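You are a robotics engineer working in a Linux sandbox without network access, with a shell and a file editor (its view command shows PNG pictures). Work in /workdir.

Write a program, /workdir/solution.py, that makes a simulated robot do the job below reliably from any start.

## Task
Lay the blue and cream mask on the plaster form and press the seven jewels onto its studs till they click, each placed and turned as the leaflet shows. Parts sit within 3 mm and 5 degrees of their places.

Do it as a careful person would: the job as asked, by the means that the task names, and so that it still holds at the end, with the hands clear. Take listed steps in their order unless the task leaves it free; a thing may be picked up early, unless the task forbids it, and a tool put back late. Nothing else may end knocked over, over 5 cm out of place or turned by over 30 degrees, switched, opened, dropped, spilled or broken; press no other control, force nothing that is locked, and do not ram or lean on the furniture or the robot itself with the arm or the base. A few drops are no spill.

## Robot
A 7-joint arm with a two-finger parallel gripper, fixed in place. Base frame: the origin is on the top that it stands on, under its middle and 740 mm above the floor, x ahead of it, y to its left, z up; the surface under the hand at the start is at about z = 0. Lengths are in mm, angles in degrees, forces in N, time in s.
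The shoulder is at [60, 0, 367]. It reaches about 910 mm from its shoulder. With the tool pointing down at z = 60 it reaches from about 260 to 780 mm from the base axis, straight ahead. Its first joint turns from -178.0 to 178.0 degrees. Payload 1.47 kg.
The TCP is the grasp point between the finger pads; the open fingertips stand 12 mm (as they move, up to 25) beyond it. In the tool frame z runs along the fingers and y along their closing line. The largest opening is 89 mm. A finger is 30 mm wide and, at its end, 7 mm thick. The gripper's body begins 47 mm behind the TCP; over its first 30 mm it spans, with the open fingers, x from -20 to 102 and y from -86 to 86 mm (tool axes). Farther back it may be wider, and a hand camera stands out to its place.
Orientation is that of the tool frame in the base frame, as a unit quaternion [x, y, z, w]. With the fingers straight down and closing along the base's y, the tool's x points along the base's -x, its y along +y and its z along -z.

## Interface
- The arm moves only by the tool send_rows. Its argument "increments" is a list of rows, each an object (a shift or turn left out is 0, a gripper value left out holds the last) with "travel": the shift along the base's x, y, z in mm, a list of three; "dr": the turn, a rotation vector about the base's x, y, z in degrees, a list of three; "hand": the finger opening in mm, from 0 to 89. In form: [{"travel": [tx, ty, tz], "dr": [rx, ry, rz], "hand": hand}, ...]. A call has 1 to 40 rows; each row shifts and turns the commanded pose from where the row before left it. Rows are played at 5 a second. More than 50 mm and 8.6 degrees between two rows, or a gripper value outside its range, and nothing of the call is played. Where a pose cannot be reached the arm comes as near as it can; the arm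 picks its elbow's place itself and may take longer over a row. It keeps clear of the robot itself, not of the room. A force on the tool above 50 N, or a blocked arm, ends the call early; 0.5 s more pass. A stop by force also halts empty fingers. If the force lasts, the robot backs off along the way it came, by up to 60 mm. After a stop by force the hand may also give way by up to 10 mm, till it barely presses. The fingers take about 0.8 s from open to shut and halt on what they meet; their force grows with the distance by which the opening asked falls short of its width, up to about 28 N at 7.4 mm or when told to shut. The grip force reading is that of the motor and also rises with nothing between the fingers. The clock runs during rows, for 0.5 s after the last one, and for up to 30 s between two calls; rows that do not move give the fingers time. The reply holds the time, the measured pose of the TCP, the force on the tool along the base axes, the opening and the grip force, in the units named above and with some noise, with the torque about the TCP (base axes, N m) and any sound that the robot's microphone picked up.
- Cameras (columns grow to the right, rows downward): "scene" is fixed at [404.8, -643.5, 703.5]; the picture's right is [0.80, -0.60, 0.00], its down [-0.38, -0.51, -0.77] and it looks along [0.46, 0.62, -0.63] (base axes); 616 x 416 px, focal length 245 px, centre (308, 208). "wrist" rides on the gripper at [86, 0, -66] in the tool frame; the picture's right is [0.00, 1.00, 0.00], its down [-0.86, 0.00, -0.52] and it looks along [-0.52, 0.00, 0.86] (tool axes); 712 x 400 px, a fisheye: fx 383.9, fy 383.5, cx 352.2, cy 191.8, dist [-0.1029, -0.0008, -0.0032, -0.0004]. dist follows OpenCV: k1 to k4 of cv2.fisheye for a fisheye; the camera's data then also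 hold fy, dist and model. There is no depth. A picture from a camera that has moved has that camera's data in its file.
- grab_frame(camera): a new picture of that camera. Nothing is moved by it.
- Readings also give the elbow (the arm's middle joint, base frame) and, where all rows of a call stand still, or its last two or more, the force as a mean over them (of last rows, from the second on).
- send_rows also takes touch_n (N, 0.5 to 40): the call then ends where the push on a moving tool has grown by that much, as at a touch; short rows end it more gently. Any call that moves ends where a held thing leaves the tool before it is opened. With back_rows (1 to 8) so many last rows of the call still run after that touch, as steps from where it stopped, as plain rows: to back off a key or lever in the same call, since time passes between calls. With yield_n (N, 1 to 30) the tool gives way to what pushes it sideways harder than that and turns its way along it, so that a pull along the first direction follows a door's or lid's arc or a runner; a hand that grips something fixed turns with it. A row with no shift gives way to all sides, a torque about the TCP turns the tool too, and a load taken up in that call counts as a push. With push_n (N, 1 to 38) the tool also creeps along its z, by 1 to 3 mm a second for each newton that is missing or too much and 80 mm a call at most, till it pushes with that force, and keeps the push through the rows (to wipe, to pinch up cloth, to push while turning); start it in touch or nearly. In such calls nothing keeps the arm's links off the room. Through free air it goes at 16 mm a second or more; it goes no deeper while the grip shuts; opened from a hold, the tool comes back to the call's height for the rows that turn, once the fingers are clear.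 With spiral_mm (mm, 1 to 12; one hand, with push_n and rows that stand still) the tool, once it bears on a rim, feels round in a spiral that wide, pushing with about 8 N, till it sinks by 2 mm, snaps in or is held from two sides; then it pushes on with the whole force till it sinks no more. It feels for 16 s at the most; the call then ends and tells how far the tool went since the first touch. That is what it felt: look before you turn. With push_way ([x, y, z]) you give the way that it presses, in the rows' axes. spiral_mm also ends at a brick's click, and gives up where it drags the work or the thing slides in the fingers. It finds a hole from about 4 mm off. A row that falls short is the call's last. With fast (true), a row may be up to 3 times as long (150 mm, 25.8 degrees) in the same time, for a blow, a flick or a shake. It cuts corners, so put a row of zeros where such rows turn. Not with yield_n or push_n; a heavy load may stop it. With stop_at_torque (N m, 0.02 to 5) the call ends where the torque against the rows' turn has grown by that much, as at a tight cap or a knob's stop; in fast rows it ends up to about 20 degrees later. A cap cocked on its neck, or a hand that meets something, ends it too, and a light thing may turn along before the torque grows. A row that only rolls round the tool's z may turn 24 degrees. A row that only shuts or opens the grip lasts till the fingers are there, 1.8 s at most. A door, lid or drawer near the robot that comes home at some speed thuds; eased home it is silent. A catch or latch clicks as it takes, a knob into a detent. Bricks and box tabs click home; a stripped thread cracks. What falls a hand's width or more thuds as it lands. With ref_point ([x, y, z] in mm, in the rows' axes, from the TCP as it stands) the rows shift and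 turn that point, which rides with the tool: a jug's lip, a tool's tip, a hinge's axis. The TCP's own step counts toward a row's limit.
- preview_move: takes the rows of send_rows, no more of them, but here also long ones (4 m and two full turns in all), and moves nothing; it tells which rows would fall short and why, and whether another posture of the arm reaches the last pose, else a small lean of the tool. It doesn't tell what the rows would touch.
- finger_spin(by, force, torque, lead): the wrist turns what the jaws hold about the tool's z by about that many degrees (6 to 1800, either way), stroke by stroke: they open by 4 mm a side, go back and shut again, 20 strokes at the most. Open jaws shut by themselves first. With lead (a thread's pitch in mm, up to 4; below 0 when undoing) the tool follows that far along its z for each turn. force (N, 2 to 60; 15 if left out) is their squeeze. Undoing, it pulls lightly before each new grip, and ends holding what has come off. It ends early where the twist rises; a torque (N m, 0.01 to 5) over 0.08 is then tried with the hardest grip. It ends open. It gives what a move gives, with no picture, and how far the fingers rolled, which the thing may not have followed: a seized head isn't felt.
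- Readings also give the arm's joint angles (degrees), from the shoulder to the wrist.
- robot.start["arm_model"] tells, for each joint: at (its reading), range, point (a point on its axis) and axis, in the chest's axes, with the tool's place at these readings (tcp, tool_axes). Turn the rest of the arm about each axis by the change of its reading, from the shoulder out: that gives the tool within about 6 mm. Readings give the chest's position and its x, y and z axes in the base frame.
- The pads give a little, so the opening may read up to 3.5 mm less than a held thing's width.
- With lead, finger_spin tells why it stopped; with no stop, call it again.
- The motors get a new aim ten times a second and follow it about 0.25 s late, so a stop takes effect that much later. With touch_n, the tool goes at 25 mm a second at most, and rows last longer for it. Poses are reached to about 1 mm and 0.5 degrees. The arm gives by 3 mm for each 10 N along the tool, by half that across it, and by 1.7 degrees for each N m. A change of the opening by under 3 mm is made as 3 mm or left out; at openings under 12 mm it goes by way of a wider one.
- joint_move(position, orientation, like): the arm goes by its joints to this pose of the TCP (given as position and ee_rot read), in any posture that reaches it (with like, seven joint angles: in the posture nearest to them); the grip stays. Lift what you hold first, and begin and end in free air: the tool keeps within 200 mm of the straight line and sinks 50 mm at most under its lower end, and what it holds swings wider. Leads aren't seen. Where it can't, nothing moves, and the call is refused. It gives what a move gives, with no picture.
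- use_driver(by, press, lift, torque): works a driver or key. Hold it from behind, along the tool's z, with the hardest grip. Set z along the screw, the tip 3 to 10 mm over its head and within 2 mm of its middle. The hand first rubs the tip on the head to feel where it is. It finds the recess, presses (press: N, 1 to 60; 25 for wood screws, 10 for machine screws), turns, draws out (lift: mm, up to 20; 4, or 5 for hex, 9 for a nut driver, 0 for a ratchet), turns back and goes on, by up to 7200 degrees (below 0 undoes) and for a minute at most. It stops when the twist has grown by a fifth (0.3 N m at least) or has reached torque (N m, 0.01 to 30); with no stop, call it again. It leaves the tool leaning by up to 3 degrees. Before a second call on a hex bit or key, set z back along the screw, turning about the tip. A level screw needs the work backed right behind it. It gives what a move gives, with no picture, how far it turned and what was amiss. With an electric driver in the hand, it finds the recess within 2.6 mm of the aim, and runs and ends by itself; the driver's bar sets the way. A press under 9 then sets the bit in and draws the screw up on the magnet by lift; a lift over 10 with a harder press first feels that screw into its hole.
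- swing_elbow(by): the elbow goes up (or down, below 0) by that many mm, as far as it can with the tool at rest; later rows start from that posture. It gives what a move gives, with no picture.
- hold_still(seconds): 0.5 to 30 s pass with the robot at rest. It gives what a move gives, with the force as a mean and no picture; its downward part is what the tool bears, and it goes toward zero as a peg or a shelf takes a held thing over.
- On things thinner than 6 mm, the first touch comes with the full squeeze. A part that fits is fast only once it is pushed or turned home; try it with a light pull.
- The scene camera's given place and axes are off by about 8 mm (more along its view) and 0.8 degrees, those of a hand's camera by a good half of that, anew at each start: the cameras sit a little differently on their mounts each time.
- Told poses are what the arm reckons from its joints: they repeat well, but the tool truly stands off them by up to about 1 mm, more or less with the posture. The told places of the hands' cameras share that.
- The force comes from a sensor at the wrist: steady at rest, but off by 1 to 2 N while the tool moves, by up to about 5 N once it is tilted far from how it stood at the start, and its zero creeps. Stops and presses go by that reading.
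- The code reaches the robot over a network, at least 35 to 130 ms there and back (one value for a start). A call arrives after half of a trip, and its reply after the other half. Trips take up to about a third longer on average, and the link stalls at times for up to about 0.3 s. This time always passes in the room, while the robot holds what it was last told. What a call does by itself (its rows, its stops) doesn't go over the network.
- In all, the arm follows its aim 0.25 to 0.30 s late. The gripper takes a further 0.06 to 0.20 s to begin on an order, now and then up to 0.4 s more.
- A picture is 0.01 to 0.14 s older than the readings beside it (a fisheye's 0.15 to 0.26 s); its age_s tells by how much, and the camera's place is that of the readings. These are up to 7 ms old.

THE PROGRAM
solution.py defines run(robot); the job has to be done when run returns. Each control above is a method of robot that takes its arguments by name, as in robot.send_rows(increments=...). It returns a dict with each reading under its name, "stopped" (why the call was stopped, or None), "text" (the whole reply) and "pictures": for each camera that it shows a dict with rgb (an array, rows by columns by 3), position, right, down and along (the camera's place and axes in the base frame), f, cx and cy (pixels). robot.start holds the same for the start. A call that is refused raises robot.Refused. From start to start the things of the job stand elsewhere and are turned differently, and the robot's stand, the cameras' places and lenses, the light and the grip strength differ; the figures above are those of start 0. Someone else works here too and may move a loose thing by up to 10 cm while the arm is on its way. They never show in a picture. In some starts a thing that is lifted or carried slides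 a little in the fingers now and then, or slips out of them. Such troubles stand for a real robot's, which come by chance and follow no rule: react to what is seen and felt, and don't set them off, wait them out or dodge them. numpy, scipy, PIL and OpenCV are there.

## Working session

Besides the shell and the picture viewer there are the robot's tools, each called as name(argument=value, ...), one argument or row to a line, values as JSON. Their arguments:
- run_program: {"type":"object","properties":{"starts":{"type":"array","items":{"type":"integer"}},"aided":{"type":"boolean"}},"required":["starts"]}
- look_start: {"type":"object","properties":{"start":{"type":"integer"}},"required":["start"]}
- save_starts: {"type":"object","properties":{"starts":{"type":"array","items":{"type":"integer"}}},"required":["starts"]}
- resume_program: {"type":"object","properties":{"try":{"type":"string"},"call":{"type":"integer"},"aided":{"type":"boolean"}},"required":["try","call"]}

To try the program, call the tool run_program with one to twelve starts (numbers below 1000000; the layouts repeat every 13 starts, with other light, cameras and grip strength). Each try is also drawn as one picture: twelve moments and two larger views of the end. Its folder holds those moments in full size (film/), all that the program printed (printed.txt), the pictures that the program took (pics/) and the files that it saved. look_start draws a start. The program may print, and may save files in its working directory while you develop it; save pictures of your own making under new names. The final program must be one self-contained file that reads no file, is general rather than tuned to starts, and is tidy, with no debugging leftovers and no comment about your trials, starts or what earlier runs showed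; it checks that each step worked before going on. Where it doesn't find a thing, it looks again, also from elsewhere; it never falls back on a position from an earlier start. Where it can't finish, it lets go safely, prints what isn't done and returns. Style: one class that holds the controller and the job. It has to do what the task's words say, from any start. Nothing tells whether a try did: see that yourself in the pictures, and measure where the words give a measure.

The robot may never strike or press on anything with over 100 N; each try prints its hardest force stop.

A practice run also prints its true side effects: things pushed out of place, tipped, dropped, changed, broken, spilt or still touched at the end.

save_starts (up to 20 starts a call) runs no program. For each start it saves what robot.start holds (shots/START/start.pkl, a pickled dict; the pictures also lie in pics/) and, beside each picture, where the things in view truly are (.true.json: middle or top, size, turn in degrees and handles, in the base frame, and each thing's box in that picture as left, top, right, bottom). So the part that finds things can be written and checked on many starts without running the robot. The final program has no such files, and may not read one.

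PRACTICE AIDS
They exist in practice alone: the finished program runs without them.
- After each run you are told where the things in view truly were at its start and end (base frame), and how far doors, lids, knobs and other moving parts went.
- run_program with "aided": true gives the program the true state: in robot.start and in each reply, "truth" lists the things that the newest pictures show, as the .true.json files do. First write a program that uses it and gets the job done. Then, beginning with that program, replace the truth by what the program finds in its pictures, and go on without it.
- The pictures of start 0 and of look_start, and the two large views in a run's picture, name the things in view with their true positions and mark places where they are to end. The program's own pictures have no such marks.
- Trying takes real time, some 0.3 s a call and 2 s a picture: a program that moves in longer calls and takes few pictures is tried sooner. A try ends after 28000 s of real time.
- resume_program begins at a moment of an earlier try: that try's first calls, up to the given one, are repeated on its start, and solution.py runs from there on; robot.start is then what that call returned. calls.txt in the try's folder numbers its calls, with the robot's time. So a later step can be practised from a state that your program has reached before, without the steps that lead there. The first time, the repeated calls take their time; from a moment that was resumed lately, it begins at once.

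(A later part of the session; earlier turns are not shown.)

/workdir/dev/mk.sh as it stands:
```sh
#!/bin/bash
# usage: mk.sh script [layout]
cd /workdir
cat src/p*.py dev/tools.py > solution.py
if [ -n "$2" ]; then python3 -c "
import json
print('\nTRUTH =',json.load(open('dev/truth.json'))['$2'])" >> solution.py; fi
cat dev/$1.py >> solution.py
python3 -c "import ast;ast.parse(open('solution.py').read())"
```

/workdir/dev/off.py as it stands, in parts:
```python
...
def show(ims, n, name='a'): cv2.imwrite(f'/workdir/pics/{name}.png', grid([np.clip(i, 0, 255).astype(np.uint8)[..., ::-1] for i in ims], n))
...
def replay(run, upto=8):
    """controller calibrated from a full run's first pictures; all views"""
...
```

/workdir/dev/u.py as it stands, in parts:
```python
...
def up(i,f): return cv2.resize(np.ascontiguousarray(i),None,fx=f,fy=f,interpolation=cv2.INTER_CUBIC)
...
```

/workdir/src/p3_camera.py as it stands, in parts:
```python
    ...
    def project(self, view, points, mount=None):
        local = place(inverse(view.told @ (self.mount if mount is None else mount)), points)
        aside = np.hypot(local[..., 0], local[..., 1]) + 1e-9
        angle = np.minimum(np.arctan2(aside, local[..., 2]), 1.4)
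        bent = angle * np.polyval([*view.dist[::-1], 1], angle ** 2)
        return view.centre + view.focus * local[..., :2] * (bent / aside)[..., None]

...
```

```bash
cd /workdir && cat src/p7*.py dev/tools.py dev/full.py
```

```text
    # ------------------------------------------------------------------ standing a jewel up

    def take_jewel(self, jewel, grasp, hold):
        """Take a jewel by a grasp in its own frame; its pose in the tool's frame, or None."""
        if self.hover(jewel.pose @ grasp, hold.wide):
            firm = np.r_[0.01, 0.01, 10, np.full(3, 10 if tilt_of(jewel.pose) < UPRIGHT else 0.2)]
            seen = self.fit_jewel([self.snap()], jewel.kind, jewel.pose, firm)
            self.seen = seen.share, gap_between(seen.pose, jewel.pose)
            if seen.share > 0.12 and gap_between(seen.pose, jewel.pose)[0] < 4 and self.take(seen.pose @ grasp, hold):
                self.forget(jewel)
                held = inverse(self.tool) @ seen.pose
                held[1, 3] = inverse(grasp)[1, 3]
                self.load = place(held, jewel_corners(jewel.kind)[::3])
                return held
        jewel.doubt = ROUGH
        return None

    def lose_sight_of(self, kind, pose):
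        """Note a jewel that was let go about there, to be looked for."""
        self.load = None
        self.loose.append(SimpleNamespace(kind=kind, pose=frame(origin=[*pose[:2, 3], BOARD_TOP]), doubt=ROUGH))

    def plan_righting(self, jewel, skip):
        """The grasp, and its hold, from which a swing of the hand best stands the jewel up."""
        headings, widths, middles, skews = pinches(jewel.kind)
        way, pitch, aside, depth = lattice(np.flatnonzero(skews < 16), np.arange(-170, 180, 10),
                                           (-14, -11, -6, 0, 6, 11, 14), (-1, 0.5, 2, 4, 6.5, 9)).T
        way, swing = way.astype(int), np.clip(pitch, *SWING)
        grasps = pinch_poses(hand_turn(headings[way], pitch), np.c_[middles[way], 0 * pitch + CUP_MIDDLE],
                             widths[way], aside, depth)
        wall = np.linspace(-0.9, 0.9, 5)[:, None, None] * CUP_MIDDLE * grasps[:, 2, :3]
        cover = np.minimum(depth - wall[..., 2], 15 - np.abs(aside + wall[..., 0])).max(0)
        fall = depth * np.cos(np.radians(swing)) + (15 - aside * np.sign(swing)) * np.abs(np.sin(np.radians(swing)))
        poses, left = jewel.pose @ grasps, np.abs(pitch - swing)
        cost = (np.maximum(left - 15, 0) / 8 + left / 30 + fall / 10 + (180 - tilt_of(poses)) / 40 + skews[way] / 6
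                + widths[way] / 10 + np.maximum(6 - cover, 0) / 1.5 + np.abs(poses[:, 2, 1]) * 3 + np.abs(aside) / 30)
        corners = place(poses, lattice((-15, 15), (-12, 12), (fingertip(18),)))
        order = np.argsort(cost)
        order = order[((poses[:, 2, 2] < -0.45) & (corners[..., 2].min(1) > jewel.level + 1) & (cover > 2))[order]]
        found = []
        for batch in np.array_split(order, len(order) // 150 + 1):
            for width in np.unique(np.round(widths[way[batch]] / 3) * 3):
                some = batch[np.round(widths[way[batch]] / 3) * 3 == width]
                found += list(some[self.room_to_reach(poses[some], (width + JEWEL_PLAY, width), 1.2, [jewel]) > 0])
            if len(found) > skip:
                break
        if not found:
            raise Unfinished(f"a {jewel.kind} jewel cannot be reached")
        best = sorted(found, key=lambda index: cost[index])[min(skip, len(found) - 1)]
        return grasps[best], jewel_hold(widths[way[best]])

    def roomiest(self, spots):
        """Those of the spots with most room for the hand and in easiest reach, the best first."""
        ring = spots[:, None, None] + np.arange(10, 91, 10)[:, None, None] * (turn(Z, np.arange(0, 360, 15)) @ X) + 8 * Z
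        blocked = (self.distance(ring) < 4) | (self.distance(ring + 70 * Z) < 4)
        room = 10 * np.cumprod(~blocked.any(-1), 1).sum(1)
        span = np.linalg.norm((spots - SHOULDER)[:, :2], axis=1)
        merit = room - 0.3 * np.maximum(np.abs(span - 480) - 80, 0) - 0.04 * np.linalg.norm(spots - self.tool[:3, 3], axis=1)
        return np.argsort(-merit)[:np.sum(room >= 30)]

    def poses_over_board(self, held, dips):
        """Tool poses, with their costs, that hold a jewel over free places of the board."""
        spots = place(self.board, lattice(np.arange(-360, 361, 20), np.arange(-90, 91, 20), (BOARD_TOP,)))
        spots = spots[self.roomiest(spots)[:60:3]]
        rank, side, dip = lattice(np.arange(len(spots)), np.arange(-150, 151, 30), dips).T
        spots = spots[rank.astype(int)]
        poses = frame(hand_turn(azimuth(spots - SHOULDER) + side, dip))
        return shifted(poses, spots - place(poses @ held, JEWEL_MIDDLE)), rank + np.abs(side) / 30 + np.abs(dip - dips[0])

    def poses_over_edge(self, held, dips):
        """Tool poses, with their costs, from which a jewel on its side tips off the board's edge, socket first."""
        rim = finer(BOARD_HALF * [[1, 1], [-1, 1], [-1, -1], [1, -1]], 25)
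        rim = rim[np.max(BOARD_HALF - np.abs(rim), 1) > 20]
        inward = np.c_[-np.trunc(rim / BOARD_HALF * 1.0001), 0 * rim[:, 0]] @ self.board[:3, :3].T
        spots = place(self.board, np.c_[rim, np.full(len(rim), BOARD_TOP)])
        order = self.roomiest(spots)
        rank, dip = lattice(np.arange(len(order)), dips).T
        choice = order[rank.astype(int)]
        poses = frame(hand_turn(azimuth(inward[choice]) - azimuth(hand_turn(0, dip) @ held[:3, 2]), dip))
        return shifted(poses, spots[choice] - place(poses @ held, OVER_EDGE)), rank / 3 + np.abs(dip - dips[0])

    def plan_letting_go(self, kind, held, hold):
        """Tool poses, the best first, just above where the held jewel can be let go to end upright."""
        upright = np.degrees(np.arctan2(-held[0, 2], -held[2, 2]))
        dips = np.clip(upright, *SWING) - np.sign(upright) * np.array([0, 5, 11, 20, 35])
        poses, costs = self.poses_over_board(held, dips)
        if abs(upright - dips[0]) > RIGHTS_ITSELF:
            poses, costs = map(np.concatenate, zip(self.poses_over_edge(held, dips), (poses, costs + 60)))
        plans, lifts = [], np.arange(-2, 40, 0.7)[:, None] * Z
        for pose in poses[np.argsort(costs)][self.postures(shifted(poses[np.argsort(costs)], 15 * Z))[1]]:
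            stack = shifted(pose, lifts)
            free = (self.distance(place(stack @ held, jewel_corners(kind))).min(1) > 0.5) & (self.clearance(stack, hold.width) > 1.5)
            if free.any() and self.room_to_reach(stack[free][:1], (hold.wide, hold.width), 1.0)[0] > 0:
                plans.append(stack[free][0])
            if len(plans) == 3:
                break
        return plans

    def put_down(self, kind, held, hold):
        """Let the held jewel go at a free place, as upright as the hand can hold it."""
        for pose in self.plan_letting_go(kind, held, hold):
            if self.holds(hold) and self.travel(shifted(pose, 25 * Z), -25 * Z) and self.holds(hold):
                if self.glide(pose, 4.0, touch_n=6):
                    self.settle_at(pose)
                break
        else:
            if self.holds(hold):
                raise Unfinished(f"there is no room to put a {kind} jewel down")
        self.lose_sight_of(kind, self.tool @ held)
        self.before_release()
        self.release(hold.wide)

    def before_release(self):
        pass

    def stand_up(self, jewel, skip):
        """Take a jewel that is tipped or hard to reach and put it down in the open."""
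        grasp, hold = self.plan_righting(jewel, skip)
        held = self.take_jewel(jewel, grasp, hold)
        if held is not None:
            self.glide(shifted(self.tool, 25 * Z), 6.0)
            self.put_down(jewel.kind, held, hold)

    # ------------------------------------------------------------------ setting a jewel

    def plan_setting(self, jewel, boss):
        """A grasp from above that suits both the jewel's place and its stud's, or None."""
        headings, widths, middles, skews = pinches(jewel.kind)
        square = np.flatnonzero((skews < 2) & (widths < widths.min() + 0.5) & (headings % 15 == 0))
        way, aside, height = lattice(square, (0, -3, 3, -6, 6, -9, 9), (2.5, 3.3, 4.2)).T
        way, width = way.astype(int), widths[square].mean()
        grasps = pinch_poses(hand_turn(headings[way]), np.c_[middles[way], height], widths[way], aside, 0.0)
        taking = self.room_to_reach(jewel.pose @ grasps, (width + JEWEL_PLAY, width), 1.5, [jewel])
        setting = self.room_to_reach(self.mask @ frame(origin=BOSSES[boss]) @ grasps, (width + STUD_PLAY, width), -1.5)
        spin = wrapped(headings[way][None, :] - headings[way][:, None])
        alike = ((spin % (SAME_AFTER[jewel.kind] or 15) == 0) & (aside[:, None] == aside) & (height[:, None] == height))
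        inward = [np.abs(wrapped(azimuth(poses[:, :3, 0]) - azimuth(poses[:, :3, 3] - SHOULDER))) / 300
                  for poses in (jewel.pose @ grasps, self.mask @ grasps)]
        merit = ((np.minimum(taking - height, 0) - inward[0])[:, None]
                 + 2 * np.minimum(setting, 2) - inward[1] - np.abs(aside) / 4 - 0.7 * height)
        first, last = np.unravel_index(np.argmax(np.where(alike, merit, -np.inf)), merit.shape)
        if not alike[first, last] or not np.isfinite(merit[first, last]):
            return None
        return SimpleNamespace(grasp=grasps[first], hold=jewel_hold(width), spin=frame(turn(Z, -spin[first, last])))

    def slide(self, first, second, kind, held):
        """How far, in mm across the line of sight, the held jewel has moved between two pictures."""
        inside = np.zeros(first.seen.shape, np.float32)
        corners = self.project(first, place(first.tool @ held, jewel_corners(kind)))
        cv2.fillConvexPoly(inside, cv2.convexHull(corners.astype(np.int32)), 1)
        pixels = np.argwhere(cv2.erode(inside, np.ones((5, 5))) * first.seen > 0)[:, ::-1]
        shifts = lattice(np.arange(-8, 9), np.arange(-20, 21))
        before, after = (self.colour(view, kind) - self.colour(view, "gold") for view in (first, second))
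        unlike = ((sample(after, pixels + shifts[:, None]) - sample(before, pixels)) ** 2).mean(1)
        span = np.linalg.norm(place(held, JEWEL_MIDDLE) - LENS)
        self.match = shifts[np.argmin(unlike)], unlike.min(), unlike[len(shifts) // 2]
        return np.linalg.norm(shifts[np.argmin(unlike)]) * span / first.focus[0]

    def press(self):
        """Press along the fingers, giving way sideways, till the click comes; then ease off."""
        steps = []
        for force in PRESSES:
            self.play([{}] * 8, push_n=force, yield_n=1)
            if self.clicked:
                break
            steps.append(force)
        for force in (*steps[::-1], 3):
            self.play([{}] * 5, push_n=force, yield_n=1)

    def push_home(self, home):
        """Feel the socket onto the stud and press; home is the tool's pose once the jewel sits."""
        start, self.clicked = home @ frame(origin=-(STUD_HEIGHT + 2.5) * Z), False
        self.glide(start, 3.0)
        self.settle_at(start)
        self.glide(home @ frame(origin=2 * Z), 1.0, touch_n=5)
        self.press()
        return self.clicked

    def mount_jewel(self, jewel, boss, plan):
        """Take an upright jewel and press it onto its stud; true if it got as far as the mask."""
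        kind, hold, held = jewel.kind, plan.hold, self.take_jewel(jewel, plan.grasp, plan.hold)
        if held is None:
            return False
        first, held = self.snap(), held @ plan.spin
        self.glide(shifted(self.tool, 25 * Z), 6.0)
        over = self.mask @ frame(origin=BOSSES[boss] + 14 * Z) @ inverse(held)
        arrived = self.holds(hold) and self.travel(over, -20 * Z) and self.holds(hold)
        if arrived:
            self.settle_at(over)
            view = self.snap()
            mask = self.measure_mask([view], self.mask, 20 * LEVEL)
            if mask is not None and self.slide(first, view, kind, held) < 1.2:
                if self.push_home(mask @ frame(origin=BOSSES[boss]) @ inverse(held)):
                    self.set[boss] = kind
                    self.release(hold.width + STUD_PLAY)
                    return True
        if self.holds(hold):
            self.back_off(25)
            self.put_down(kind, held, hold)
        else:
            self.lose_sight_of(kind, self.tool @ held)
        return arrived

    def misfit(self, views, boss):
        """How far, in mm and degrees, a set jewel is seen to sit from its place; None if it is not there."""
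        kind, seat = self.set[boss], self.mask @ frame(origin=BOSSES[boss])
        view = max(views, key=lambda view: unit(place(inverse(seat), self.eye(view)))[2]
                   + self.visible(view, place(seat, jewel_corners(kind))).mean())
        seen = self.fit_jewel([view], kind, seat, np.array([0.1, 0.1, 10, 10, 10, 0.02]))
        self.shares.append(seen.share)
        if seen.share < 0.17:
            return None
        off = inverse(seat) @ self.trace_rim(view, kind, seen.pose)
        return np.linalg.norm(off[:3, 3]), abs(azimuth(off[:3, 0])) * bool(SAME_AFTER[kind])

    def inspect(self):
        """Check the mask and the jewels on it; a jewel that is gone is to be set again."""
        views = self.lay_mask()
        self.shares = []
        self.misfits = {boss: self.misfit(views, boss) for boss in self.set}
        for boss in [boss for boss, misfit in self.misfits.items() if misfit is None]:
            self.lose_sight_of(self.set.pop(boss), self.mask @ frame(origin=BOSSES[boss]))

    def set_jewel(self, kind, boss, attempt):
        """Do the next thing that brings a jewel of that kind onto its stud."""
        jewel = self.find_jewel(kind)
        plan = self.plan_setting(jewel, boss) if jewel.kind == kind and tilt_of(jewel.pose) < UPRIGHT else None
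        if plan is None:
            self.stand_up(jewel, 3 * (attempt // 3))
        elif self.mount_jewel(jewel, boss, plan):
            self.inspect()

    # ------------------------------------------------------------------ the job

    def work(self):
        self.survey()
        self.study_all()
        self.lay_mask()
        attempts = [0] * len(BOSSES)
        while len(self.set) < len(LEAFLET):
            kind, boss = next(step for step in LEAFLET if step[1] not in self.set)
            if attempts[boss] == 15:
                raise Unfinished(f"a {kind} jewel would not go onto its stud")
            self.set_jewel(kind, boss, attempts[boss])
            attempts[boss] += 1

    def withdraw(self):
        """Set down whatever is still held and take the hand well clear of the work."""
        if self.load is not None:
            self.glide(shifted(self.tool, -self.tool[2, 3] * Z), 5.0, touch_n=4)
            self.release(min(self.opening + JEWEL_PLAY, WIDE_OPEN))
        self.glide(shifted(self.tool, max(180 - self.tool[2, 3], 0) * Z))

    def run(self):
        try:
            self.work()
        except (Unfinished, self.robot.Refused) as trouble:
            print(f"Stopped: {trouble}.")
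        self.withdraw()
        faults = [] if self.laid else ["the mask is not on the form"]
        for kind, boss in LEAFLET:
            if boss not in self.set:
                faults.append(f"a {kind} jewel is not on its stud")
            elif np.any(np.greater(self.misfits.get(boss, (0, 0)), TOLERANCE)):
                faults.append(f"a {kind} jewel sits askew")
        print(f"Not done: {'; '.join(faults)}." if faults else "Done: the mask is on the form with all seven jewels.")


import pickle, json, time, copy
np.set_printoptions(suppress=True, linewidth=170, precision=2)


class Dev(MaskJeweller):
    def __init__(s, robot):
        s.log = []; s.known = {}; s.tag = ''; s.things = []
        super().__init__(robot)

    def note(s, reply):
        if reply.get('truth'): s.learn(reply['truth'])
        return super().note(reply)

    def learn(s, truth):
        things = truth['things'] if isinstance(truth, dict) else truth
        s.things = things

    def shot(s, name):
        s.note(s.robot.hold_still(seconds=0.5))
        o = s.robot.grab_frame(camera='wrist')
        if o.get('truth'): s.learn(o['truth'])
        s.log.append(dict(name=name, pic=o['pictures']['wrist'], truth=o.get('truth'), tool=s.tool, opening=s.opening))

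    def view_of(s, shot):
        if s.log is not None:
            s.log.append(dict(name=s.tag, pic=shot, tool=s.tool, opening=s.opening, truth=s.things, t=s.reply['time'], joints=s.joints, state=copy.deepcopy({k: getattr(s, k) for k in ('mount', 'calibrated', 'white', 'board', 'form', 'mask', 'leaflet', 'loose', 'set')})))
        return super().view_of(shot)

    def find(s, word):
        return [t for t in s.things if word in t['name']]

    def say(s, tag):
        r = s.reply
        print(tag, 't', r['time'], 'pos', r['position'], 'F', r['contact_force'], 'T', r['ft_torque'], 'w', r['gripper_width'], r['gripper_force'],
              'stop', r['stopped'], {k: v for k, v in r.items() if 'sound' in k or 'hear' in k})

    def view(s, target, heading, dip, dist):
        R = hand_turn(heading, dip)
        return frame(R, np.asarray(target, float) - R @ (LENS + SIGHT * dist))

    def save(s):
        pickle.dump(s.log, open('log.pkl', 'wb'))

    def load_truth(s, T):
        for t in T:
            if 'board' in t['name']: s.board = frame(turn(Z, t['yaw']), [*t['centre'][:2], 0])
            if 'leaflet' in t['name']: s.leaflet = SimpleNamespace(pose=frame(turn(Z, t['yaw']), [*t['centre'][:2], 0]) @ frame(origin=[0, -96, 0]), half=210)
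            if 'form' in t['name']: s.form = frame(turn(Z, t['yaw']), [*t['centre'][:2], 9.3])
            if 'mask' in t['name']: s.mask = frame(turn(Z, t['yaw']), [*t['centre'][:2], 9.3])
            if t['name'].endswith('jewel'):
                k = t['name'].split()[0]; p = frame(turn(Z, t['yaw']), [*t['centre'][:2], t['foot_top_z'][0] + .3])
                if k == 'red': p = p @ frame(np.eye(3), [0, -4.5, 0])
                s.loose.append(SimpleNamespace(kind=k, pose=p, doubt=1, tilt=t['tilt']))


_out = open('trace.txt', 'w')
def _say(*a): print(*a, file=_out, flush=True)

def _trace(name, fmt):
    base = getattr(MaskJeweller, name)
    def wrap(s, *a, **k):
        s.tag = name if name in ('study', 'find_mask', 'find_form', 'carry_mask', 'mount_jewel', 'stand_up', 'look_round') else s.tag
        out = base(s, *a, **k)
        try:
            text = fmt(s, out, *a, **k)
            if text is not None: _say('[%d|%d] %s' % (s.calls, len(s.log), name), text)
        except Exception as e: _say(name, 'fmt failed', repr(e))
        return out
    setattr(Dev, name, wrap)

def _p(T): return '%s yaw %.1f tilt %.1f' % (T[:3, 3].round(1), azimuth(T[:3, 0]), tilt_of(T)) if T is not None else None
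def _rel(a, b):
    d = inverse(a) @ b
    return '%s %s' % (d[:3, 3].round(1), turn_vector(d[:3, :3]).round(1))
def _true(s, word, at, r=40):
    T = sorted([t for t in s.things if word in t['name'] and np.linalg.norm(t['centre'] - at) < r], key=lambda t: np.linalg.norm(t['centre'] - at))[:1]
    return ''.join('{%s %s y%.0f t%d}' % (t['name'][:6], np.int32(t['centre']), t['yaw'], t['tilt']) for t in T)
_trace('find_form', lambda s, o: _p(s.form) + _true(s, 'form', s.form[:3, 3]))
_trace('find_mask', lambda s, o, *a: _p(s.mask) + _true(s, 'mask', s.mask[:3, 3]) + ' %.2f' % s.agreement)
_trace('follow_form', lambda s, o, *a: 'rel seat ' + _rel(s.mask_seat(), s.mask))
_trace('identify', lambda s, o, v, m: '%s %s share %.2f views %d' % (o.kind, _p(o.pose), o.share, len(v)) + _true(s, 'jewel', place(o.pose, JEWEL_MIDDLE), 15))
_trace('look_round', lambda s, o, a: (a, len(o)))
_trace('tow_mask', lambda s, o, *a: '%s %s' % (o, _p(s.mask)))
_trace('take', lambda s, o, g, w: '%s want %.1f got %.1f' % (o, w.width, getattr(s, 'closed', -1)))
_trace('take_jewel', lambda s, o, j, g, w: None if o is not None else 'FAILED %s' % (getattr(s, 'seen', None),))
_trace('travel', lambda s, o, g, *a: None if o else 'FAILED %s %s' % (_p(g), s.reply['stopped']))
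_trace('play', lambda s, o, r, **k: None if o or k.get('touch_n') == 5 and len(r) > 7 else 'stopped: %s' % s.reply['stopped'])
_trace('measure_mask', lambda s, o, v, p, *a: 'NONE %.2f' % s.agreement if o is None else ('moved ' + _rel(p, o) + ' %.2f' % s.agreement if len(v) == 1 else None))
_trace('plan_righting', lambda s, o, j, k: '%s tilt %.0f hand %.0f pitch %.0f' % (j.kind, tilt_of(j.pose), 180 - tilt_of(j.pose @ o[0]), np.degrees(np.arctan2(-o[0][2, 0], -o[0][2, 2]))))
_trace('plan_letting_go', lambda s, o, k, h, w: '%d plans' % len(o) + ''.join(' jewel %s hand %.0f off board %.1f' % (_p(p @ h), 180 - tilt_of(p), s.off_board((p @ h)[:3, 3])) for p in o[:1]))
def _before(s):
    if s.things: s.snap(); _say('   before release', _true(s, 'jewel', s.tool[:3, 3], 50))
Dev.before_release = _before
_trace('inspect', lambda s, o: ' '.join('%d:%s' % (b, 'GONE' if m is None else '%.1f/%.1f' % m) for b, m in s.misfits.items()) + ' least share %.2f' % min(s.shares + [1]))
def _held(view_index, s, kind):
    l = s.log[view_index]
    T = [t for t in l['truth'] if kind in t['name'] and np.linalg.norm(t['centre'] - l['tool'][:3, 3]) < 90]
    T = sorted(T, key=lambda t: np.linalg.norm(t['centre'] - l['tool'][:3, 3]))[:1]
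    return ''.join('%s y%.0f t%d' % (place(inverse(l['tool']), t['centre']).round(1), wrapped(t['yaw'] - azimuth(l['tool'][:3, 0])), t['tilt']) for t in T)
_trace('slide', lambda s, o, a, b, k, h: '%.1f' % o + ' %s > %s' % (_held(-2, s, k), _held(-1, s, k)))
_trace('carry_mask', lambda s, o, *a: 'width %.0f height %.0f form agreement %.2f' % (a[1].width, a[2], getattr(s, 'form_agreement', -1)))
_trace('straighten', lambda s, o: '')

def _press(s):
    say = lambda: '%s F%s' % ((inverse(s.home) @ s.tool)[:3, 3].round(1), np.round(s.reply['contact_force']))
    a = say(); out = MaskJeweller.press(s)
    _say('[%d] press' % s.calls, s.clicked, a, '->', say(), turn_vector((inverse(s.home) @ s.tool)[:3, :3]).round(1), 'click at', s.click_force)
    return out
Dev.press = _press
def _home(s, home):
    s.home = home
    return MaskJeweller.push_home(s, home)
Dev.push_home = _home

class Counted:
    def __init__(c, robot, s): c.robot, c.s = robot, s
    def __getattr__(c, name):
        f = getattr(c.robot, name)
        if name in ('start', 'Refused'): return f
        def call(**k):
            c.s.calls += 1
            r = f(**k)
            if r.get('heard'):
                c.s.click_force = k.get('push_n')
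                if r['heard'] != 'snap': _say('[%d] HEARD' % c.s.calls, r['heard'])
            return r
        return call


def run(robot):
    s = Dev(robot); s.calls = 0; s.click_force = None; s.robot = Counted(robot, s)
    try:
        s.run()
    finally:
        s.save()
```

```bash
cd /workdir && dev/mk.sh full && python3 -m pyflakes solution.py 2>/dev/null | head; cat dev/off.py | head -60; du -sh runs; df -h . | tail -1
```

```text
"""offline: load the program's parts with a fake robot"""
import pickle, glob, json, numpy as np, cv2
np.set_printoptions(suppress=True, linewidth=190, precision=2)
src = ''.join(open(f).read() for f in sorted(glob.glob('/workdir/src/p*.py'))) + open('/workdir/dev/tools.py').read()
open('/tmp/prog.py', 'w').write(src)
import sys; sys.path.insert(0, '/tmp')
from prog import *
from dev.u import grid, up, load
TR = json.load(open('/workdir/dev/truth.json'))
def fake(n=0):
    return Dev(SimpleNamespace(start=pickle.load(open(f'/workdir/shots/{n}/start.pkl', 'rb'))))
RUNS = ['016_start13', '016_start1', '015_start2', '016_start16', '016_start17', '016_start18', '016_start6', '016_start7', '015_start8', '016_start22', '016_start23', '015_start24', '016_start12']
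def data(run, mount=True):
    """(controller, list of views with .name/.truth); board, white and the cached mount are set"""
    import os
    n = int(run.split('start')[1]); s = fake(n % 13); s.log = None; L = load(run); V = []
    f = f'/workdir/dev/cache/{run}.pkl'; C = pickle.load(open(f, 'rb')) if os.path.exists(f) else {}
    if mount and 'mount' in C: s.mount, s.calibrated = C['mount'], True
    for l in L:
        s.tool, s.opening = l['tool'], l['opening']; v = s.view_of(l['pic']); v.name = l['name']; v.truth = l['truth']; V.append(v)
    s.overview = [v for v in V if v.name == 'over'][-3:]
    if 'white' in C:
        s.white, s.board = C['white'], C['board']
        if mount:
            for k in ('form', 'mask', 'leaflet'): setattr(s, k, C.get(k))
    else:
        s.place_board(s.overview); cache(run, white=s.white, board=s.board)
    s.T = TR[str(n % 13)]
    return s, V
def cache(run, **k):
    import os
    os.makedirs('/workdir/dev/cache', exist_ok=True); f = f'/workdir/dev/cache/{run}.pkl'
    C = pickle.load(open(f, 'rb')) if os.path.exists(f) else {}; C.update(k); pickle.dump(C, open(f, 'wb'))
def tpose(t): return frame(turn(Z, t['yaw']), [*t['centre'][:2], t['foot_top_z'][0]])
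def show(ims, n, name='a'): cv2.imwrite(f'/workdir/pics/{name}.png', grid([np.clip(i, 0, 255).astype(np.uint8)[..., ::-1] for i in ims], n))
PAL = dict(board=(60, 90, 90), pale=(230, 230, 230), wood=(150, 120, 110), blue=(0, 60, 255), gold=(255, 255, 0), orange=(255, 120, 0), red=(255, 0, 0), green=(0, 200, 0), purple=(170, 0, 255))
def paint(s, v): return sum(s.colour(v, k)[..., None] * np.float32(c) for k, c in PAL.items())
def overlay(s, v, k, p, h=40, f=3, img=None):
    u = s.project(v, place(p, JEWEL_MIDDLE)); u = np.round(u)
    im = up(cv2.getRectSubPix(np.float32(v.rgb if img is None else img), (2 * h + 1, 2 * h + 1), tuple(map(float, u))), f).clip(0, 255).astype(np.uint8).copy()
    e = outline(k); eye = place(inverse(p), s.eye(v))
    def px(P): return np.round(((s.project(v, place(p, P)) - u + h + .5) * f - .5) * 16).astype(np.int32)
    C = jewel_corners(k)
    cv2.polylines(im, [cv2.convexHull(px(C))], True, (255, 255, 255), 1, cv2.LINE_AA, 4)
    cv2.polylines(im, [cv2.convexHull(px(C[C[:, 2] >= STONE_RINGS[0][1]]))], True, (0, 255, 255), 1, cv2.LINE_AA, 4)
    return im
def replay(run, upto=8):
    """controller calibrated from a full run's first pictures; all views"""
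    n = int(run.split('start')[1]); s = fake(n % 13); s.log = None; L = load(run); V = []
    for l in L:
        s.tool, s.opening = l['tool'], l['opening']
        if 'state' in l:
            s.mount, s.calibrated, s.white = l['state']['mount'], l['state']['calibrated'], l['state']['white']
        v = SimpleNamespace(l=l); V.append(v)
    def get(i):
        l = L[i]; s.tool, s.opening = l['tool'], l['opening']
        for k, x in l.get('state', {}).items(): setattr(s, k, x)
        v = s.view_of(l['pic']); v.truth = l['truth']; v.name = l['name']; return v
    return s, get, L
def dots(s, v, P, f=2, col=(255, 0, 0), im=None):
1.4G	runs
/dev/vda        252G  2.9G   79G   4% /
```

run_program(
  starts=[0,8],
  aided=true,
)

```text
start 0: the program ran to its end; ended at 324 s after 170 calls; force stops 0; side effects: none; picture: runs/023_start0/film.png
truly, at the start (base frame, mm): plaster face form middle [249.0, 519.0, 37.0], turned -42.0 degrees; blue and cream mask middle [334.0, 765.0, 32.0], turned 98.0 degrees; red teardrop jewel middle [449.0, 264.0, 7.0], turned -135.0 degrees; green pointed jewel middle [267.0, 299.0, 16.0], turned -166.0 degrees; green pointed jewel middle [231.0, 206.0, 16.0], turned -24.0 degrees; purple round jewel middle [307.0, 315.0, 16.0], turned 1.0 degrees; purple round jewel middle [405.0, 496.0, 16.0], turned -14.0 degrees; orange square jewel middle [167.0, 315.0, 16.0], turned -175.0 degrees; orange square jewel middle [322.0, 149.0, 16.0], turned 106.0 degrees; jewel project board middle [295.0, 540.0, 5.0], turned -90.0 degrees
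truly, at the end (base frame, mm): plaster face form middle [249.0, 519.0, 37.0], turned -42.0 degrees; blue and cream mask middle [250.0, 520.0, 46.0], turned -42.0 degrees; red teardrop jewel middle [156.0, 418.0, 8.0], turned -82.0 degrees; green pointed jewel middle [267.0, 299.0, 16.0], turned -166.0 degrees; green pointed jewel middle [231.0, 206.0, 16.0], turned -24.0 degrees; purple round jewel middle [307.0, 315.0, 16.0], turned 1.0 degrees; purple round jewel middle [405.0, 496.0, 16.0], turned -14.0 degrees; orange square jewel middle [167.0, 315.0, 16.0], turned -175.0 degrees; jewel project board middle [295.0, 540.0, 5.0], turned -90.0 degrees; jewel leaflet middle [571.0, 543.0, 133.0], turned -94.0 degrees
Stopped: a red jewel cannot be reached.
Not done: a red jewel is not on its stud; a green jewel is not on its stud; a green jewel is not on its stud; a purple jewel is not on its stud; a purple jewel is not on its stud; a orange jewel is not on its stud; a orange jewel is not on its stud.

start 8: the program ran to its end; ended at 1193 s after 739 calls; force stops 0; side effects: none; picture: runs/023_start8/film.png
truly, at the start (base frame, mm): plaster face form middle [429.0, -44.0, 37.0], turned 121.0 degrees; blue and cream mask middle [267.0, 103.0, 32.0], turned -37.0 degrees; red teardrop jewel middle [713.0, -304.0, 16.0], turned -141.0 degrees; green pointed jewel middle [593.0, -401.0, 8.0], turned 109.0 degrees; green pointed jewel middle [759.0, -125.0, 8.0], turned -64.0 degrees; purple round jewel middle [402.0, -187.0, 11.0], turned 8.0 degrees; purple round jewel middle [565.0, -141.0, 16.0], turned 22.0 degrees; orange square jewel middle [635.0, -231.0, 16.0], turned -97.0 degrees; orange square jewel middle [518.0,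 -329.0, 8.0], turned 18.0 degrees
truly, at the end (base frame, mm): plaster face form middle [428.0, -43.0, 37.0], turned 121.0 degrees; blue and cream mask middle [427.0, -44.0, 46.0], turned 121.0 degrees; red teardrop jewel middle [404.0, -58.0, 67.0], turned 122.0 degrees; green pointed jewel middle [391.0, -20.0, 64.0], turned 121.0 degrees; green pointed jewel middle [431.0, -87.0, 64.0], turned -59.0 degrees; purple round jewel middle [454.0, -118.0, 51.0], turned 97.0 degrees; purple round jewel middle [374.0, 14.0, 51.0], turned -20.0 degrees; orange square jewel middle [426.0, 18.0, 61.0], turned -59.0 degrees; orange square jewel middle [482.0, -74.0, 61.0], turned -149.0 degrees; jewel project board middle [460.0, -51.0, 5.0], turned -43.0 degrees; jewel leaflet middle [705.0, 96.0, 133.0], turned -43.0 degrees
Done: the mask is on the form with all seven jewels.
```

```bash
cd /workdir && cat runs/023_start0/trace.txt; echo; cat runs/023_start8/trace.txt
```

```text
[21|8] find_form [247.7 518.3  10.6] yaw -41.8 tilt 0.3{plaste [249 519  37] y-42 t0}
[30|11] identify purple [403.9 495.6   8.3] yaw 0.6 tilt 0.1 share 0.66 views 3{purple [405 496  16] y-14 t0}
[35|12] straighten 
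[41|14] identify purple [306.1 314.5   8.6] yaw -0.8 tilt 0.5 share 0.64 views 3{purple [307 315  16] y1 t0}
[50|17] identify green [265.9 298.5   8.3] yaw 15.0 tilt 0.4 share 0.79 views 3{green  [267 299  16] y-166 t0}
[55|18] straighten 
[61|20] identify green [229.9 205.6   7.8] yaw 155.4 tilt 0.1 share 0.81 views 3{green  [231 206  16] y-24 t0}
[70|23] identify orange [321.1 148.6   8.1] yaw 15.6 tilt 0.1 share 0.76 views 3{orange [322 149  16] y106 t0}
[79|26] identify red [450.  261.6  12.6] yaw -134.3 tilt 175.7 share 0.89 views 3{red te [449 264   7] y-135 t180}
[88|29] identify orange [166.9 316.9   5. ] yaw 7.8 tilt 27.5 share 0.78 views 3{orange [167 315  16] y-175 t0}
[96|31] straighten 
[99|32] find_mask [333.  763.9   9.3] yaw 97.5 tilt 0.1{blue a [334 765  32] y98 t0} 0.95
[102|32] straighten 
[105|33] measure_mask moved [ 0.5 -0.3  0.1] [ 0.   0.2 -0.1] 0.95
[112|33] take True want 77.5 got 76.8
[116|34] measure_mask moved [ 2.3 -0.6  0.4] [ 0.6  0.1 -0.3] 0.89
[124|34] carry_mask width 78 height 6 form agreement 0.64
[133|37] find_mask [249.1 519.8  22.9] yaw -41.9 tilt 0.3{blue a [250 520  46] y-42 t0} 0.84
[133|37] follow_form rel seat [ 0.4  0.5 -1. ] [-0.1  0.2 -0.1]
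[133|37] plan_righting red tilt 176 hand 37 pitch -140
[145|38] take True want 20.9 got 21.2
[146|38] plan_letting_go 3 plans jewel [154.4 415.2  25.6] yaw -92.8 tilt 79.6 hand 60 off board 9.3
[148|38] straighten 
   before release {red te [161 415  24] y-91 t79}
[166|41] straighten 
[169|42] identify red [148.4 419.6   8.7] yaw -82.8 tilt 89.8 share 0.77 views 3{red te [156 418   8] y-82 t90}

[21|8] find_form [427.9 -43.2  10.2] yaw 121.1 tilt 0.2{plaste [429 -44  37] y121 t0}
[30|11] identify purple [ 403.6 -183.6    4.7] yaw -33.4 tilt 33.3 share 0.68 views 3{purple [ 402 -187   11] y8 t38}
[39|14] identify purple [ 564.2 -141.     8.5] yaw -0.7 tilt 0.2 share 0.65 views 3{purple [ 565 -141   16] y22 t0}
[48|17] identify orange [ 633.8 -230.4    8.3] yaw -4.2 tilt 0.3 share 0.61 views 3{orange [ 635 -231   16] y-97 t0}
[57|20] identify red [ 710.5 -301.4    8.8] yaw -141.1 tilt 1.3 share 0.66 views 3{red te [ 713 -304   16] y-141 t0}
[66|23] identify green [ 585.1 -402.5    7.5] yaw 108.1 tilt 94.8 share 0.76 views 3{green  [ 593 -401    8] y109 t90}
[75|26] identify orange [ 518.4 -334.2    9.9] yaw -163.2 tilt 117.9 share 0.87 views 3{orange [ 518 -329    8] y18 t122}
[84|29] identify green [ 753.6 -128.3   11.1] yaw 118.5 tilt 127.9 share 0.79 views 3{green  [ 759 -125    8] y-64 t130}
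[92|31] straighten 
[95|32] find_mask [265.9 103.9   9.3] yaw -37.2 tilt 0.1{blue a [267 103  32] y-37 t0} 0.95
[98|33] measure_mask moved [ 1.  -0.6  0.1] [-0.  0. -0.] 0.80
[105|33] take True want 77.5 got 76.4
[109|34] measure_mask moved [ 3.   0.9 -0.1] [-0.3 -0.   0. ] 0.71
[117|34] carry_mask width 78 height 6 form agreement 0.61
[126|37] find_mask [426.2 -44.   23. ] yaw 121.1 tilt 0.3{blue a [427 -45  46] y121 t0} 0.92
[126|37] follow_form rel seat [ 0.   0.4 -0.9] [-0.3 -0.   0.1]
[138|38] take True want 20.9 got 20.8
[147|40] measure_mask moved [-0.4 -0.   0.1] [-0.   0.  -0.1] 0.75
[147|40] slide 0.4 [ 5.4  0.9 20.9] y-104 t0 > [ 5.3  1.2 20.9] y-104 t1
[154] press True [-0.4 -0.5 -2. ] F[ 1. -0.  1.] -> [-0.7 -0.7 -0.8] F[0. 0. 7.] [ 0.2 -0.   0.1] click at 19
[168|43] find_mask [426. -44.  23.] yaw 121.2 tilt 0.1{blue a [427 -45  46] y121 t0} 0.94
[168|43] follow_form rel seat [ 0.   0.6 -0.9] [0.3 0.2 0.1]
[168|43] inspect 0:0.3/1.5 least share 0.58
[168|43] plan_righting green tilt 95 hand 25 pitch -70
[180|44] take True want 28.0 got 27.6
[181|44] plan_letting_go 3 plans jewel [ 525.7 -235.9   31.2] yaw 123.3 tilt 10.0 hand 60 off board -39.0
   before release {green  [ 526 -236   38] y121 t6}
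[200|48] identify green [ 511.  -246.5    8.4] yaw 123.5 tilt 0.4 share 0.76 views 3{green  [ 512 -247   16] y122 t0}
[204|48] straighten 
[214|49] take True want 17.0 got 16.8
[223|51] measure_mask moved [-0.6  0.5  0.1] [-0.1 -0.1 -0.1] 0.83
[223|51] slide 0.0 [ 1.4 -0.3 22.2] y-179 t0 > [ 0.8 -0.1 22.1] y180 t0
[232] press True [ 0.4 -0.9 -2.5] F[ 0. -0.  1.] -> [ 0.1 -0.7 -1.1] F[ 0. -1.  4.] [-0.1 -0.1  0.1] click at 19
[246|54] find_mask [426.  -44.   22.9] yaw 121.2 tilt 0.2{blue a [427 -44  46] y121 t0} 0.94
[246|54] follow_form rel seat [ 0.2  0.5 -0.8] [0.3 0.2 0.2]
[246|54] inspect 0:0.5/1.0 1:0.3/1.5 least share 0.59
[246|54] plan_righting green tilt 128 hand 25 pitch -150
[258|55] take True want 27.8 got 27.2
[259|55] plan_letting_go 3 plans jewel [ 470.6 -251.2   16.9] yaw 137.1 tilt 90.4 hand 60 off board 9.5
   before release {green  [ 475 -247   18] y-46 t91}
[278|59] identify green [ 461.2 -255.9   -0.8] yaw 146.2 tilt 0.3 share 0.79 views 3{green  [ 462 -256    7] y-34 t0}
[278|59] plan_righting green tilt 0 hand 0 pitch -0
[288|60] take True want 28.0 got 27.6
[289|60] plan_letting_go 3 plans jewel [ 511.4 -222.2   10.1] yaw -116.4 tilt 0.0 hand 0 off board -40.0
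   before release {green  [ 511 -222   17] y64 t0}
[306|64] identify green [ 510.1 -221.8    8.3] yaw 63.8 tilt 1.1 share 0.73 views 3{green  [ 511 -222   16] y63 t0}
[318|65] take True want 17.0 got 16.8
[327|67] measure_mask moved [-0.6 -0.   0.1] [-0.   0.1 -0.1] 0.83
[327|67] slide 0.3 [-0.4  0.5 22.6] y-1 t0 > [-0.6 -0.5 23.4] y-0 t0
[338] press True [ 0.2 -0.  -2.3] F[ 0. -0.  1.] -> [ 0.4 -0.1 -0.9] F[ 0. -1.  4.] [0.4 0.1 0. ] click at 28
[352|70] find_mask [425.7 -43.9  22.8] yaw 120.9 tilt 0.0{blue a [427 -44  46] y121 t0} 0.86
[352|70] follow_form rel seat [ 0.1  0.5 -0.9] [ 0.5  0.1 -0. ]
[352|70] inspect 0:0.7/1.5 1:0.5/0.9 2:0.6/1.0 least share 0.49
[364|71] take True want 19.0 got 18.8
[373|73] measure_mask moved [-0.4  0.5  0.1] [-0.1 -0.1  0. ] 0.75
[373|73] slide 0.3 [ 3.4 -0.2 19.6] y40 t0 > [ 2.8  0.3 19.4] y40 t0
[384] press True [ 0.4 -0.6 -2.3] F[ 0. -0.  1.] -> [ 0.2 -0.2  0.6] F[1. 0. 4.] [ 0.3  0.3 -0.1] click at 28
[398|76] find_mask [425.6 -43.8  23. ] yaw 121.2 tilt 0.2{blue a [427 -44  47] y121 t0} 0.95
[398|76] follow_form rel seat [ 0.1  0.4 -0.8] [0.2 0.1 0.3]
[398|76] inspect 0:0.4/1.1 1:0.3/0.6 2:0.3/1.4 3:0.5/0.0 least share 0.54
[398|76] plan_righting purple tilt 33 hand 7 pitch -40
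[410|77] take True want 19.0 got 18.8
[411|77] plan_letting_go 3 plans jewel [ 511.4 -222.2   12.2] yaw 78.5 tilt 0.1 hand 40 off board -40.0
   before release {purple [ 511 -222   20] y124 t5}
[430|81] identify purple [ 510.7 -221.9    8.6] yaw -1.5 tilt 0.9 share 0.63 views 3{purple [ 512 -222   16] y123 t0}
[440|82] take True want 19.0 got 18.8
[449|84] measure_mask moved [-1.2 -0.5  0. ] [-0.   0.  -0.2] 0.62
[449|84] slide 0.3 [-1.9 -0.2 19.8] y156 t0 > [-2.5  0.  19.8] y157 t0
[460] press True [ 0.5 -0.  -2. ] F[0. 0. 1.] -> [0.2 0.2 0.8] F[2. 0. 4.] [ 0.2 -0.1  0.3] click at 28
[474|87] find_mask [425.7 -44.1  23. ] yaw 120.7 tilt 0.1{blue a [427 -45  46] y121 t0} 0.88
[474|87] follow_form rel seat [-0.1  0.5 -0.9] [ 0.3  0.1 -0.2]
[474|87] inspect 0:0.7/1.4 1:0.5/0.1 2:0.6/1.4 3:0.4/0.0 4:0.6/0.0 least share 0.30
[486|88] take True want 16.0 got 16.4
[491|89] straighten 
[497|90] measure_mask moved [-0.6 -0.   0.1] [0.  0.  0.1] 0.73
[497|90] slide 1.3 [-3.  -0.  20.7] y-90 t0 > [-3.5 -0.  20.7] y-90 t0
[498|90] plan_letting_go 3 plans jewel [ 594.  -162.4   10.1] yaw 73.6 tilt 0.0 hand 0 off board -120.0
   before release {orange [ 594 -162   17] y-107 t0}
[512|91] straighten 
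[521|94] find_mask [425.9 -44.   23. ] yaw 120.7 tilt 0.5{blue a [427 -45  46] y121 t0} 0.91
[521|94] follow_form rel seat [ 0.1  0.2 -1.1] [-0.6  0.  -0.2]
[521|94] inspect 0:0.3/1.1 1:0.3/1.0 2:0.6/1.4 3:0.6/0.0 4:1.0/0.0 least share 0.27
[529|96] straighten 
[532|97] identify orange [ 594.3 -161.1    8. ] yaw 73.2 tilt 0.1 share 0.64 views 3{orange [ 595 -162   16] y-106 t0}
[544|98] take True want 16.0 got 16.4
[553|100] measure_mask moved [-0.4 -0.1  0.1] [ 0.   0.  -0.1] 0.69
[553|100] slide 0.3 [-2.2  0.  20.6] y-90 t0 > [-2.  -0.6 20.1] y-90 t1
[564] press True [-0.3 -0.1 -1.1] F[ 0. -1.  1.] -> [-0.7 -0.4  2.5] F[ 2. -0.  4.] [-0.2 -0.1 -0.1] click at 28
[578|103] find_mask [425.6 -43.8  23. ] yaw 121.1 tilt 0.4{blue a [427 -44  46] y121 t0} 0.93
[578|103] follow_form rel seat [ 0.2  0.2 -1. ] [-0.4  0.2  0.2]
[578|103] inspect 0:0.2/0.9 1:0.2/0.3 2:0.5/0.9 3:0.6/0.0 4:0.8/0.0 5:1.7/1.9 least share 0.30
[578|103] plan_righting orange tilt 118 hand 38 pitch -80
[590|104] take True want 16.0 got 16.4
[591|104] plan_letting_go 3 plans jewel [ 539.  -250.5   34.3] yaw 122.5 tilt 20.0 hand 60 off board -38.0
[593|104] straighten 
   before release {orange [ 541 -250   39] y-58 t23}
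[615|109] look_round (0, 3)
[623|111] straighten 
[626|112] identify orange [ 438.6 -282.4    9.9] yaw 89.9 tilt 116.7 share 0.83 views 3{orange [ 446 -283    8] y-89 t122}
[626|112] plan_righting orange tilt 117 hand 37 pitch -80
[636|113] take True want 16.0 got 16.4
[637|113] plan_letting_go 3 plans jewel [ 509.7 -223.3   31.5] yaw 123.6 tilt 20.3 hand 60 off board -38.0
   before release {orange [ 512 -222   38] y-56 t26}
[649|114] straighten 
[658|117] identify orange [ 495.1 -232.3   19.7] yaw -94.3 tilt 124.3 share 0.77 views 3{orange [ 490 -232   17] y-97 t122}
[658|117] plan_righting orange tilt 124 hand 44 pitch -80
[660|117] straighten 
[670|118] take True want 16.0 got 16.4
[671|118] plan_letting_go 3 plans jewel [ 509.3 -223.8   32.2] yaw 124.0 tilt 20.1 hand 60 off board -38.0
   before release {orange [ 510 -223   37] y125 t17}
[683|119] straighten 
[692|122] identify orange [ 493.  -238.6    8.1] yaw 24.7 tilt 0.0 share 0.73 views 3{orange [ 494 -239   16] y116 t0}
[694|122] straighten 
[704|123] take True want 16.0 got 16.4
[713|125] measure_mask moved [ 0.  -0.7  0. ] [ 0.  -0.   0.1] 0.68
[713|125] slide 0.5 [-3.6  0.2 21.1] y-180 t0 > [-3.1 -0.2 20.5] y180 t0
[724] press True [ 0.6  0.7 -1.4] F[ 1. -0.  2.] -> [0.6 1.2 2. ] F[-1. -1.  6.] [-0.3 -0.1  0.1] click at 28
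[738|128] find_mask [425.8 -43.9  23.2] yaw 120.9 tilt 0.4{blue a [427 -44  46] y121 t0} 0.93
[738|128] follow_form rel seat [ 0.1  0.2 -1. ] [-0.4  0.  -0. ]
[738|128] inspect 0:0.4/1.0 1:0.4/0.5 2:0.6/0.8 3:0.8/0.0 4:0.8/0.0 5:1.8/2.0 6:0.9/1.4 least share 0.27
```

```bash
cd /workdir && cat dev/y2.py; cat dev/sub.py; cat dev/u.py | head -30; cat > /tmp/v.py <<'E'
from dev.off import *
s,get,L=replay('023_start0')
ims=[]
for i in (38,39,40,41):
    v=get(i); u=s.project(v,np.array([156,418,10.])); ims.append(up(cv2.getRectSubPix(v.rgb,(121,101),tuple(map(float,u))),3))
show(ims,4)
print([t for t in L[-1]['truth'] if 'red' in t['name']])
E
dev/py /tmp/v.py
```

```text
def run(robot):
    r = robot.start
    print(r['text'][:900])
    for c in ('scene', 'wrist'):
        o = robot.grab_frame(camera=c)
        print([(t['name'][:6], t['centre'], t['tilt']) for t in o['truth'] if np.linalg.norm(np.subtract(t['centre'], r['position'])) < 120])
def sub(f,a,b,n=1):
    f='/workdir/src/'+f if '/' not in f else f
    t=open(f).read(); assert t.count(a)==n,(f,a,t.count(a)); open(f,'w').write(t.replace(a,b))
def cut(f,a,b,new):
    """replace from the start of a up to the start of b (None: to the end)"""
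    f='/workdir/src/'+f if '/' not in f else f
    t=open(f).read(); i=t.index(a); j=len(t) if b is None else t.index(b,i+1); open(f,'w').write(t[:i]+new+t[j:])
import pickle,cv2,numpy as np
def grid(l,n):
    h=max(i.shape[0] for i in l); w=max(i.shape[1] for i in l)
    l=[cv2.copyMakeBorder(i,0,h-i.shape[0],0,w-i.shape[1],0) for i in l]
    while len(l)%n: l=l+[np.zeros_like(l[0])]
    return np.vstack([np.hstack(l[i:i+n]) for i in range(0,len(l),n)])
def up(i,f): return cv2.resize(np.ascontiguousarray(i),None,fx=f,fy=f,interpolation=cv2.INTER_CUBIC)
def load(d): return pickle.load(open(f'/workdir/runs/{d}/log.pkl','rb'))
def flip(l): return l['pic']['rgb'][::-1,::-1,::-1]
def proj(pic,P):
    Q=(np.asarray(P,float)-pic['position'])@np.array([pic['right'],pic['down'],pic['along']]).T
    r=np.hypot(Q[...,0],Q[...,1])+1e-9; th=np.arctan2(r,Q[...,2]); k=pic['dist']; t2=th*th
    d=th*(1+t2*(k[0]+t2*(k[1]+t2*(k[2]+t2*k[3]))))/r
    return np.stack([pic['cx']+pic['f']*d*Q[...,0],pic['cy']+pic['fy']*d*Q[...,1]],-1)
def crop(l,P,h,f):
    u=proj(l['pic'],P); return up(cv2.getRectSubPix(l['pic']['rgb'],(2*h,2*h),tuple(map(float,u)))[::-1,::-1,::-1],f)
[{'name': 'red teardrop jewel', 'centre': [156.0, 418.0, 8.0], 'size': [21.0, 30.0, 14.0], 'yaw': -82.0, 'tilt': 90, 'foot_top_z': [-8.0, 24.0]}]
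```

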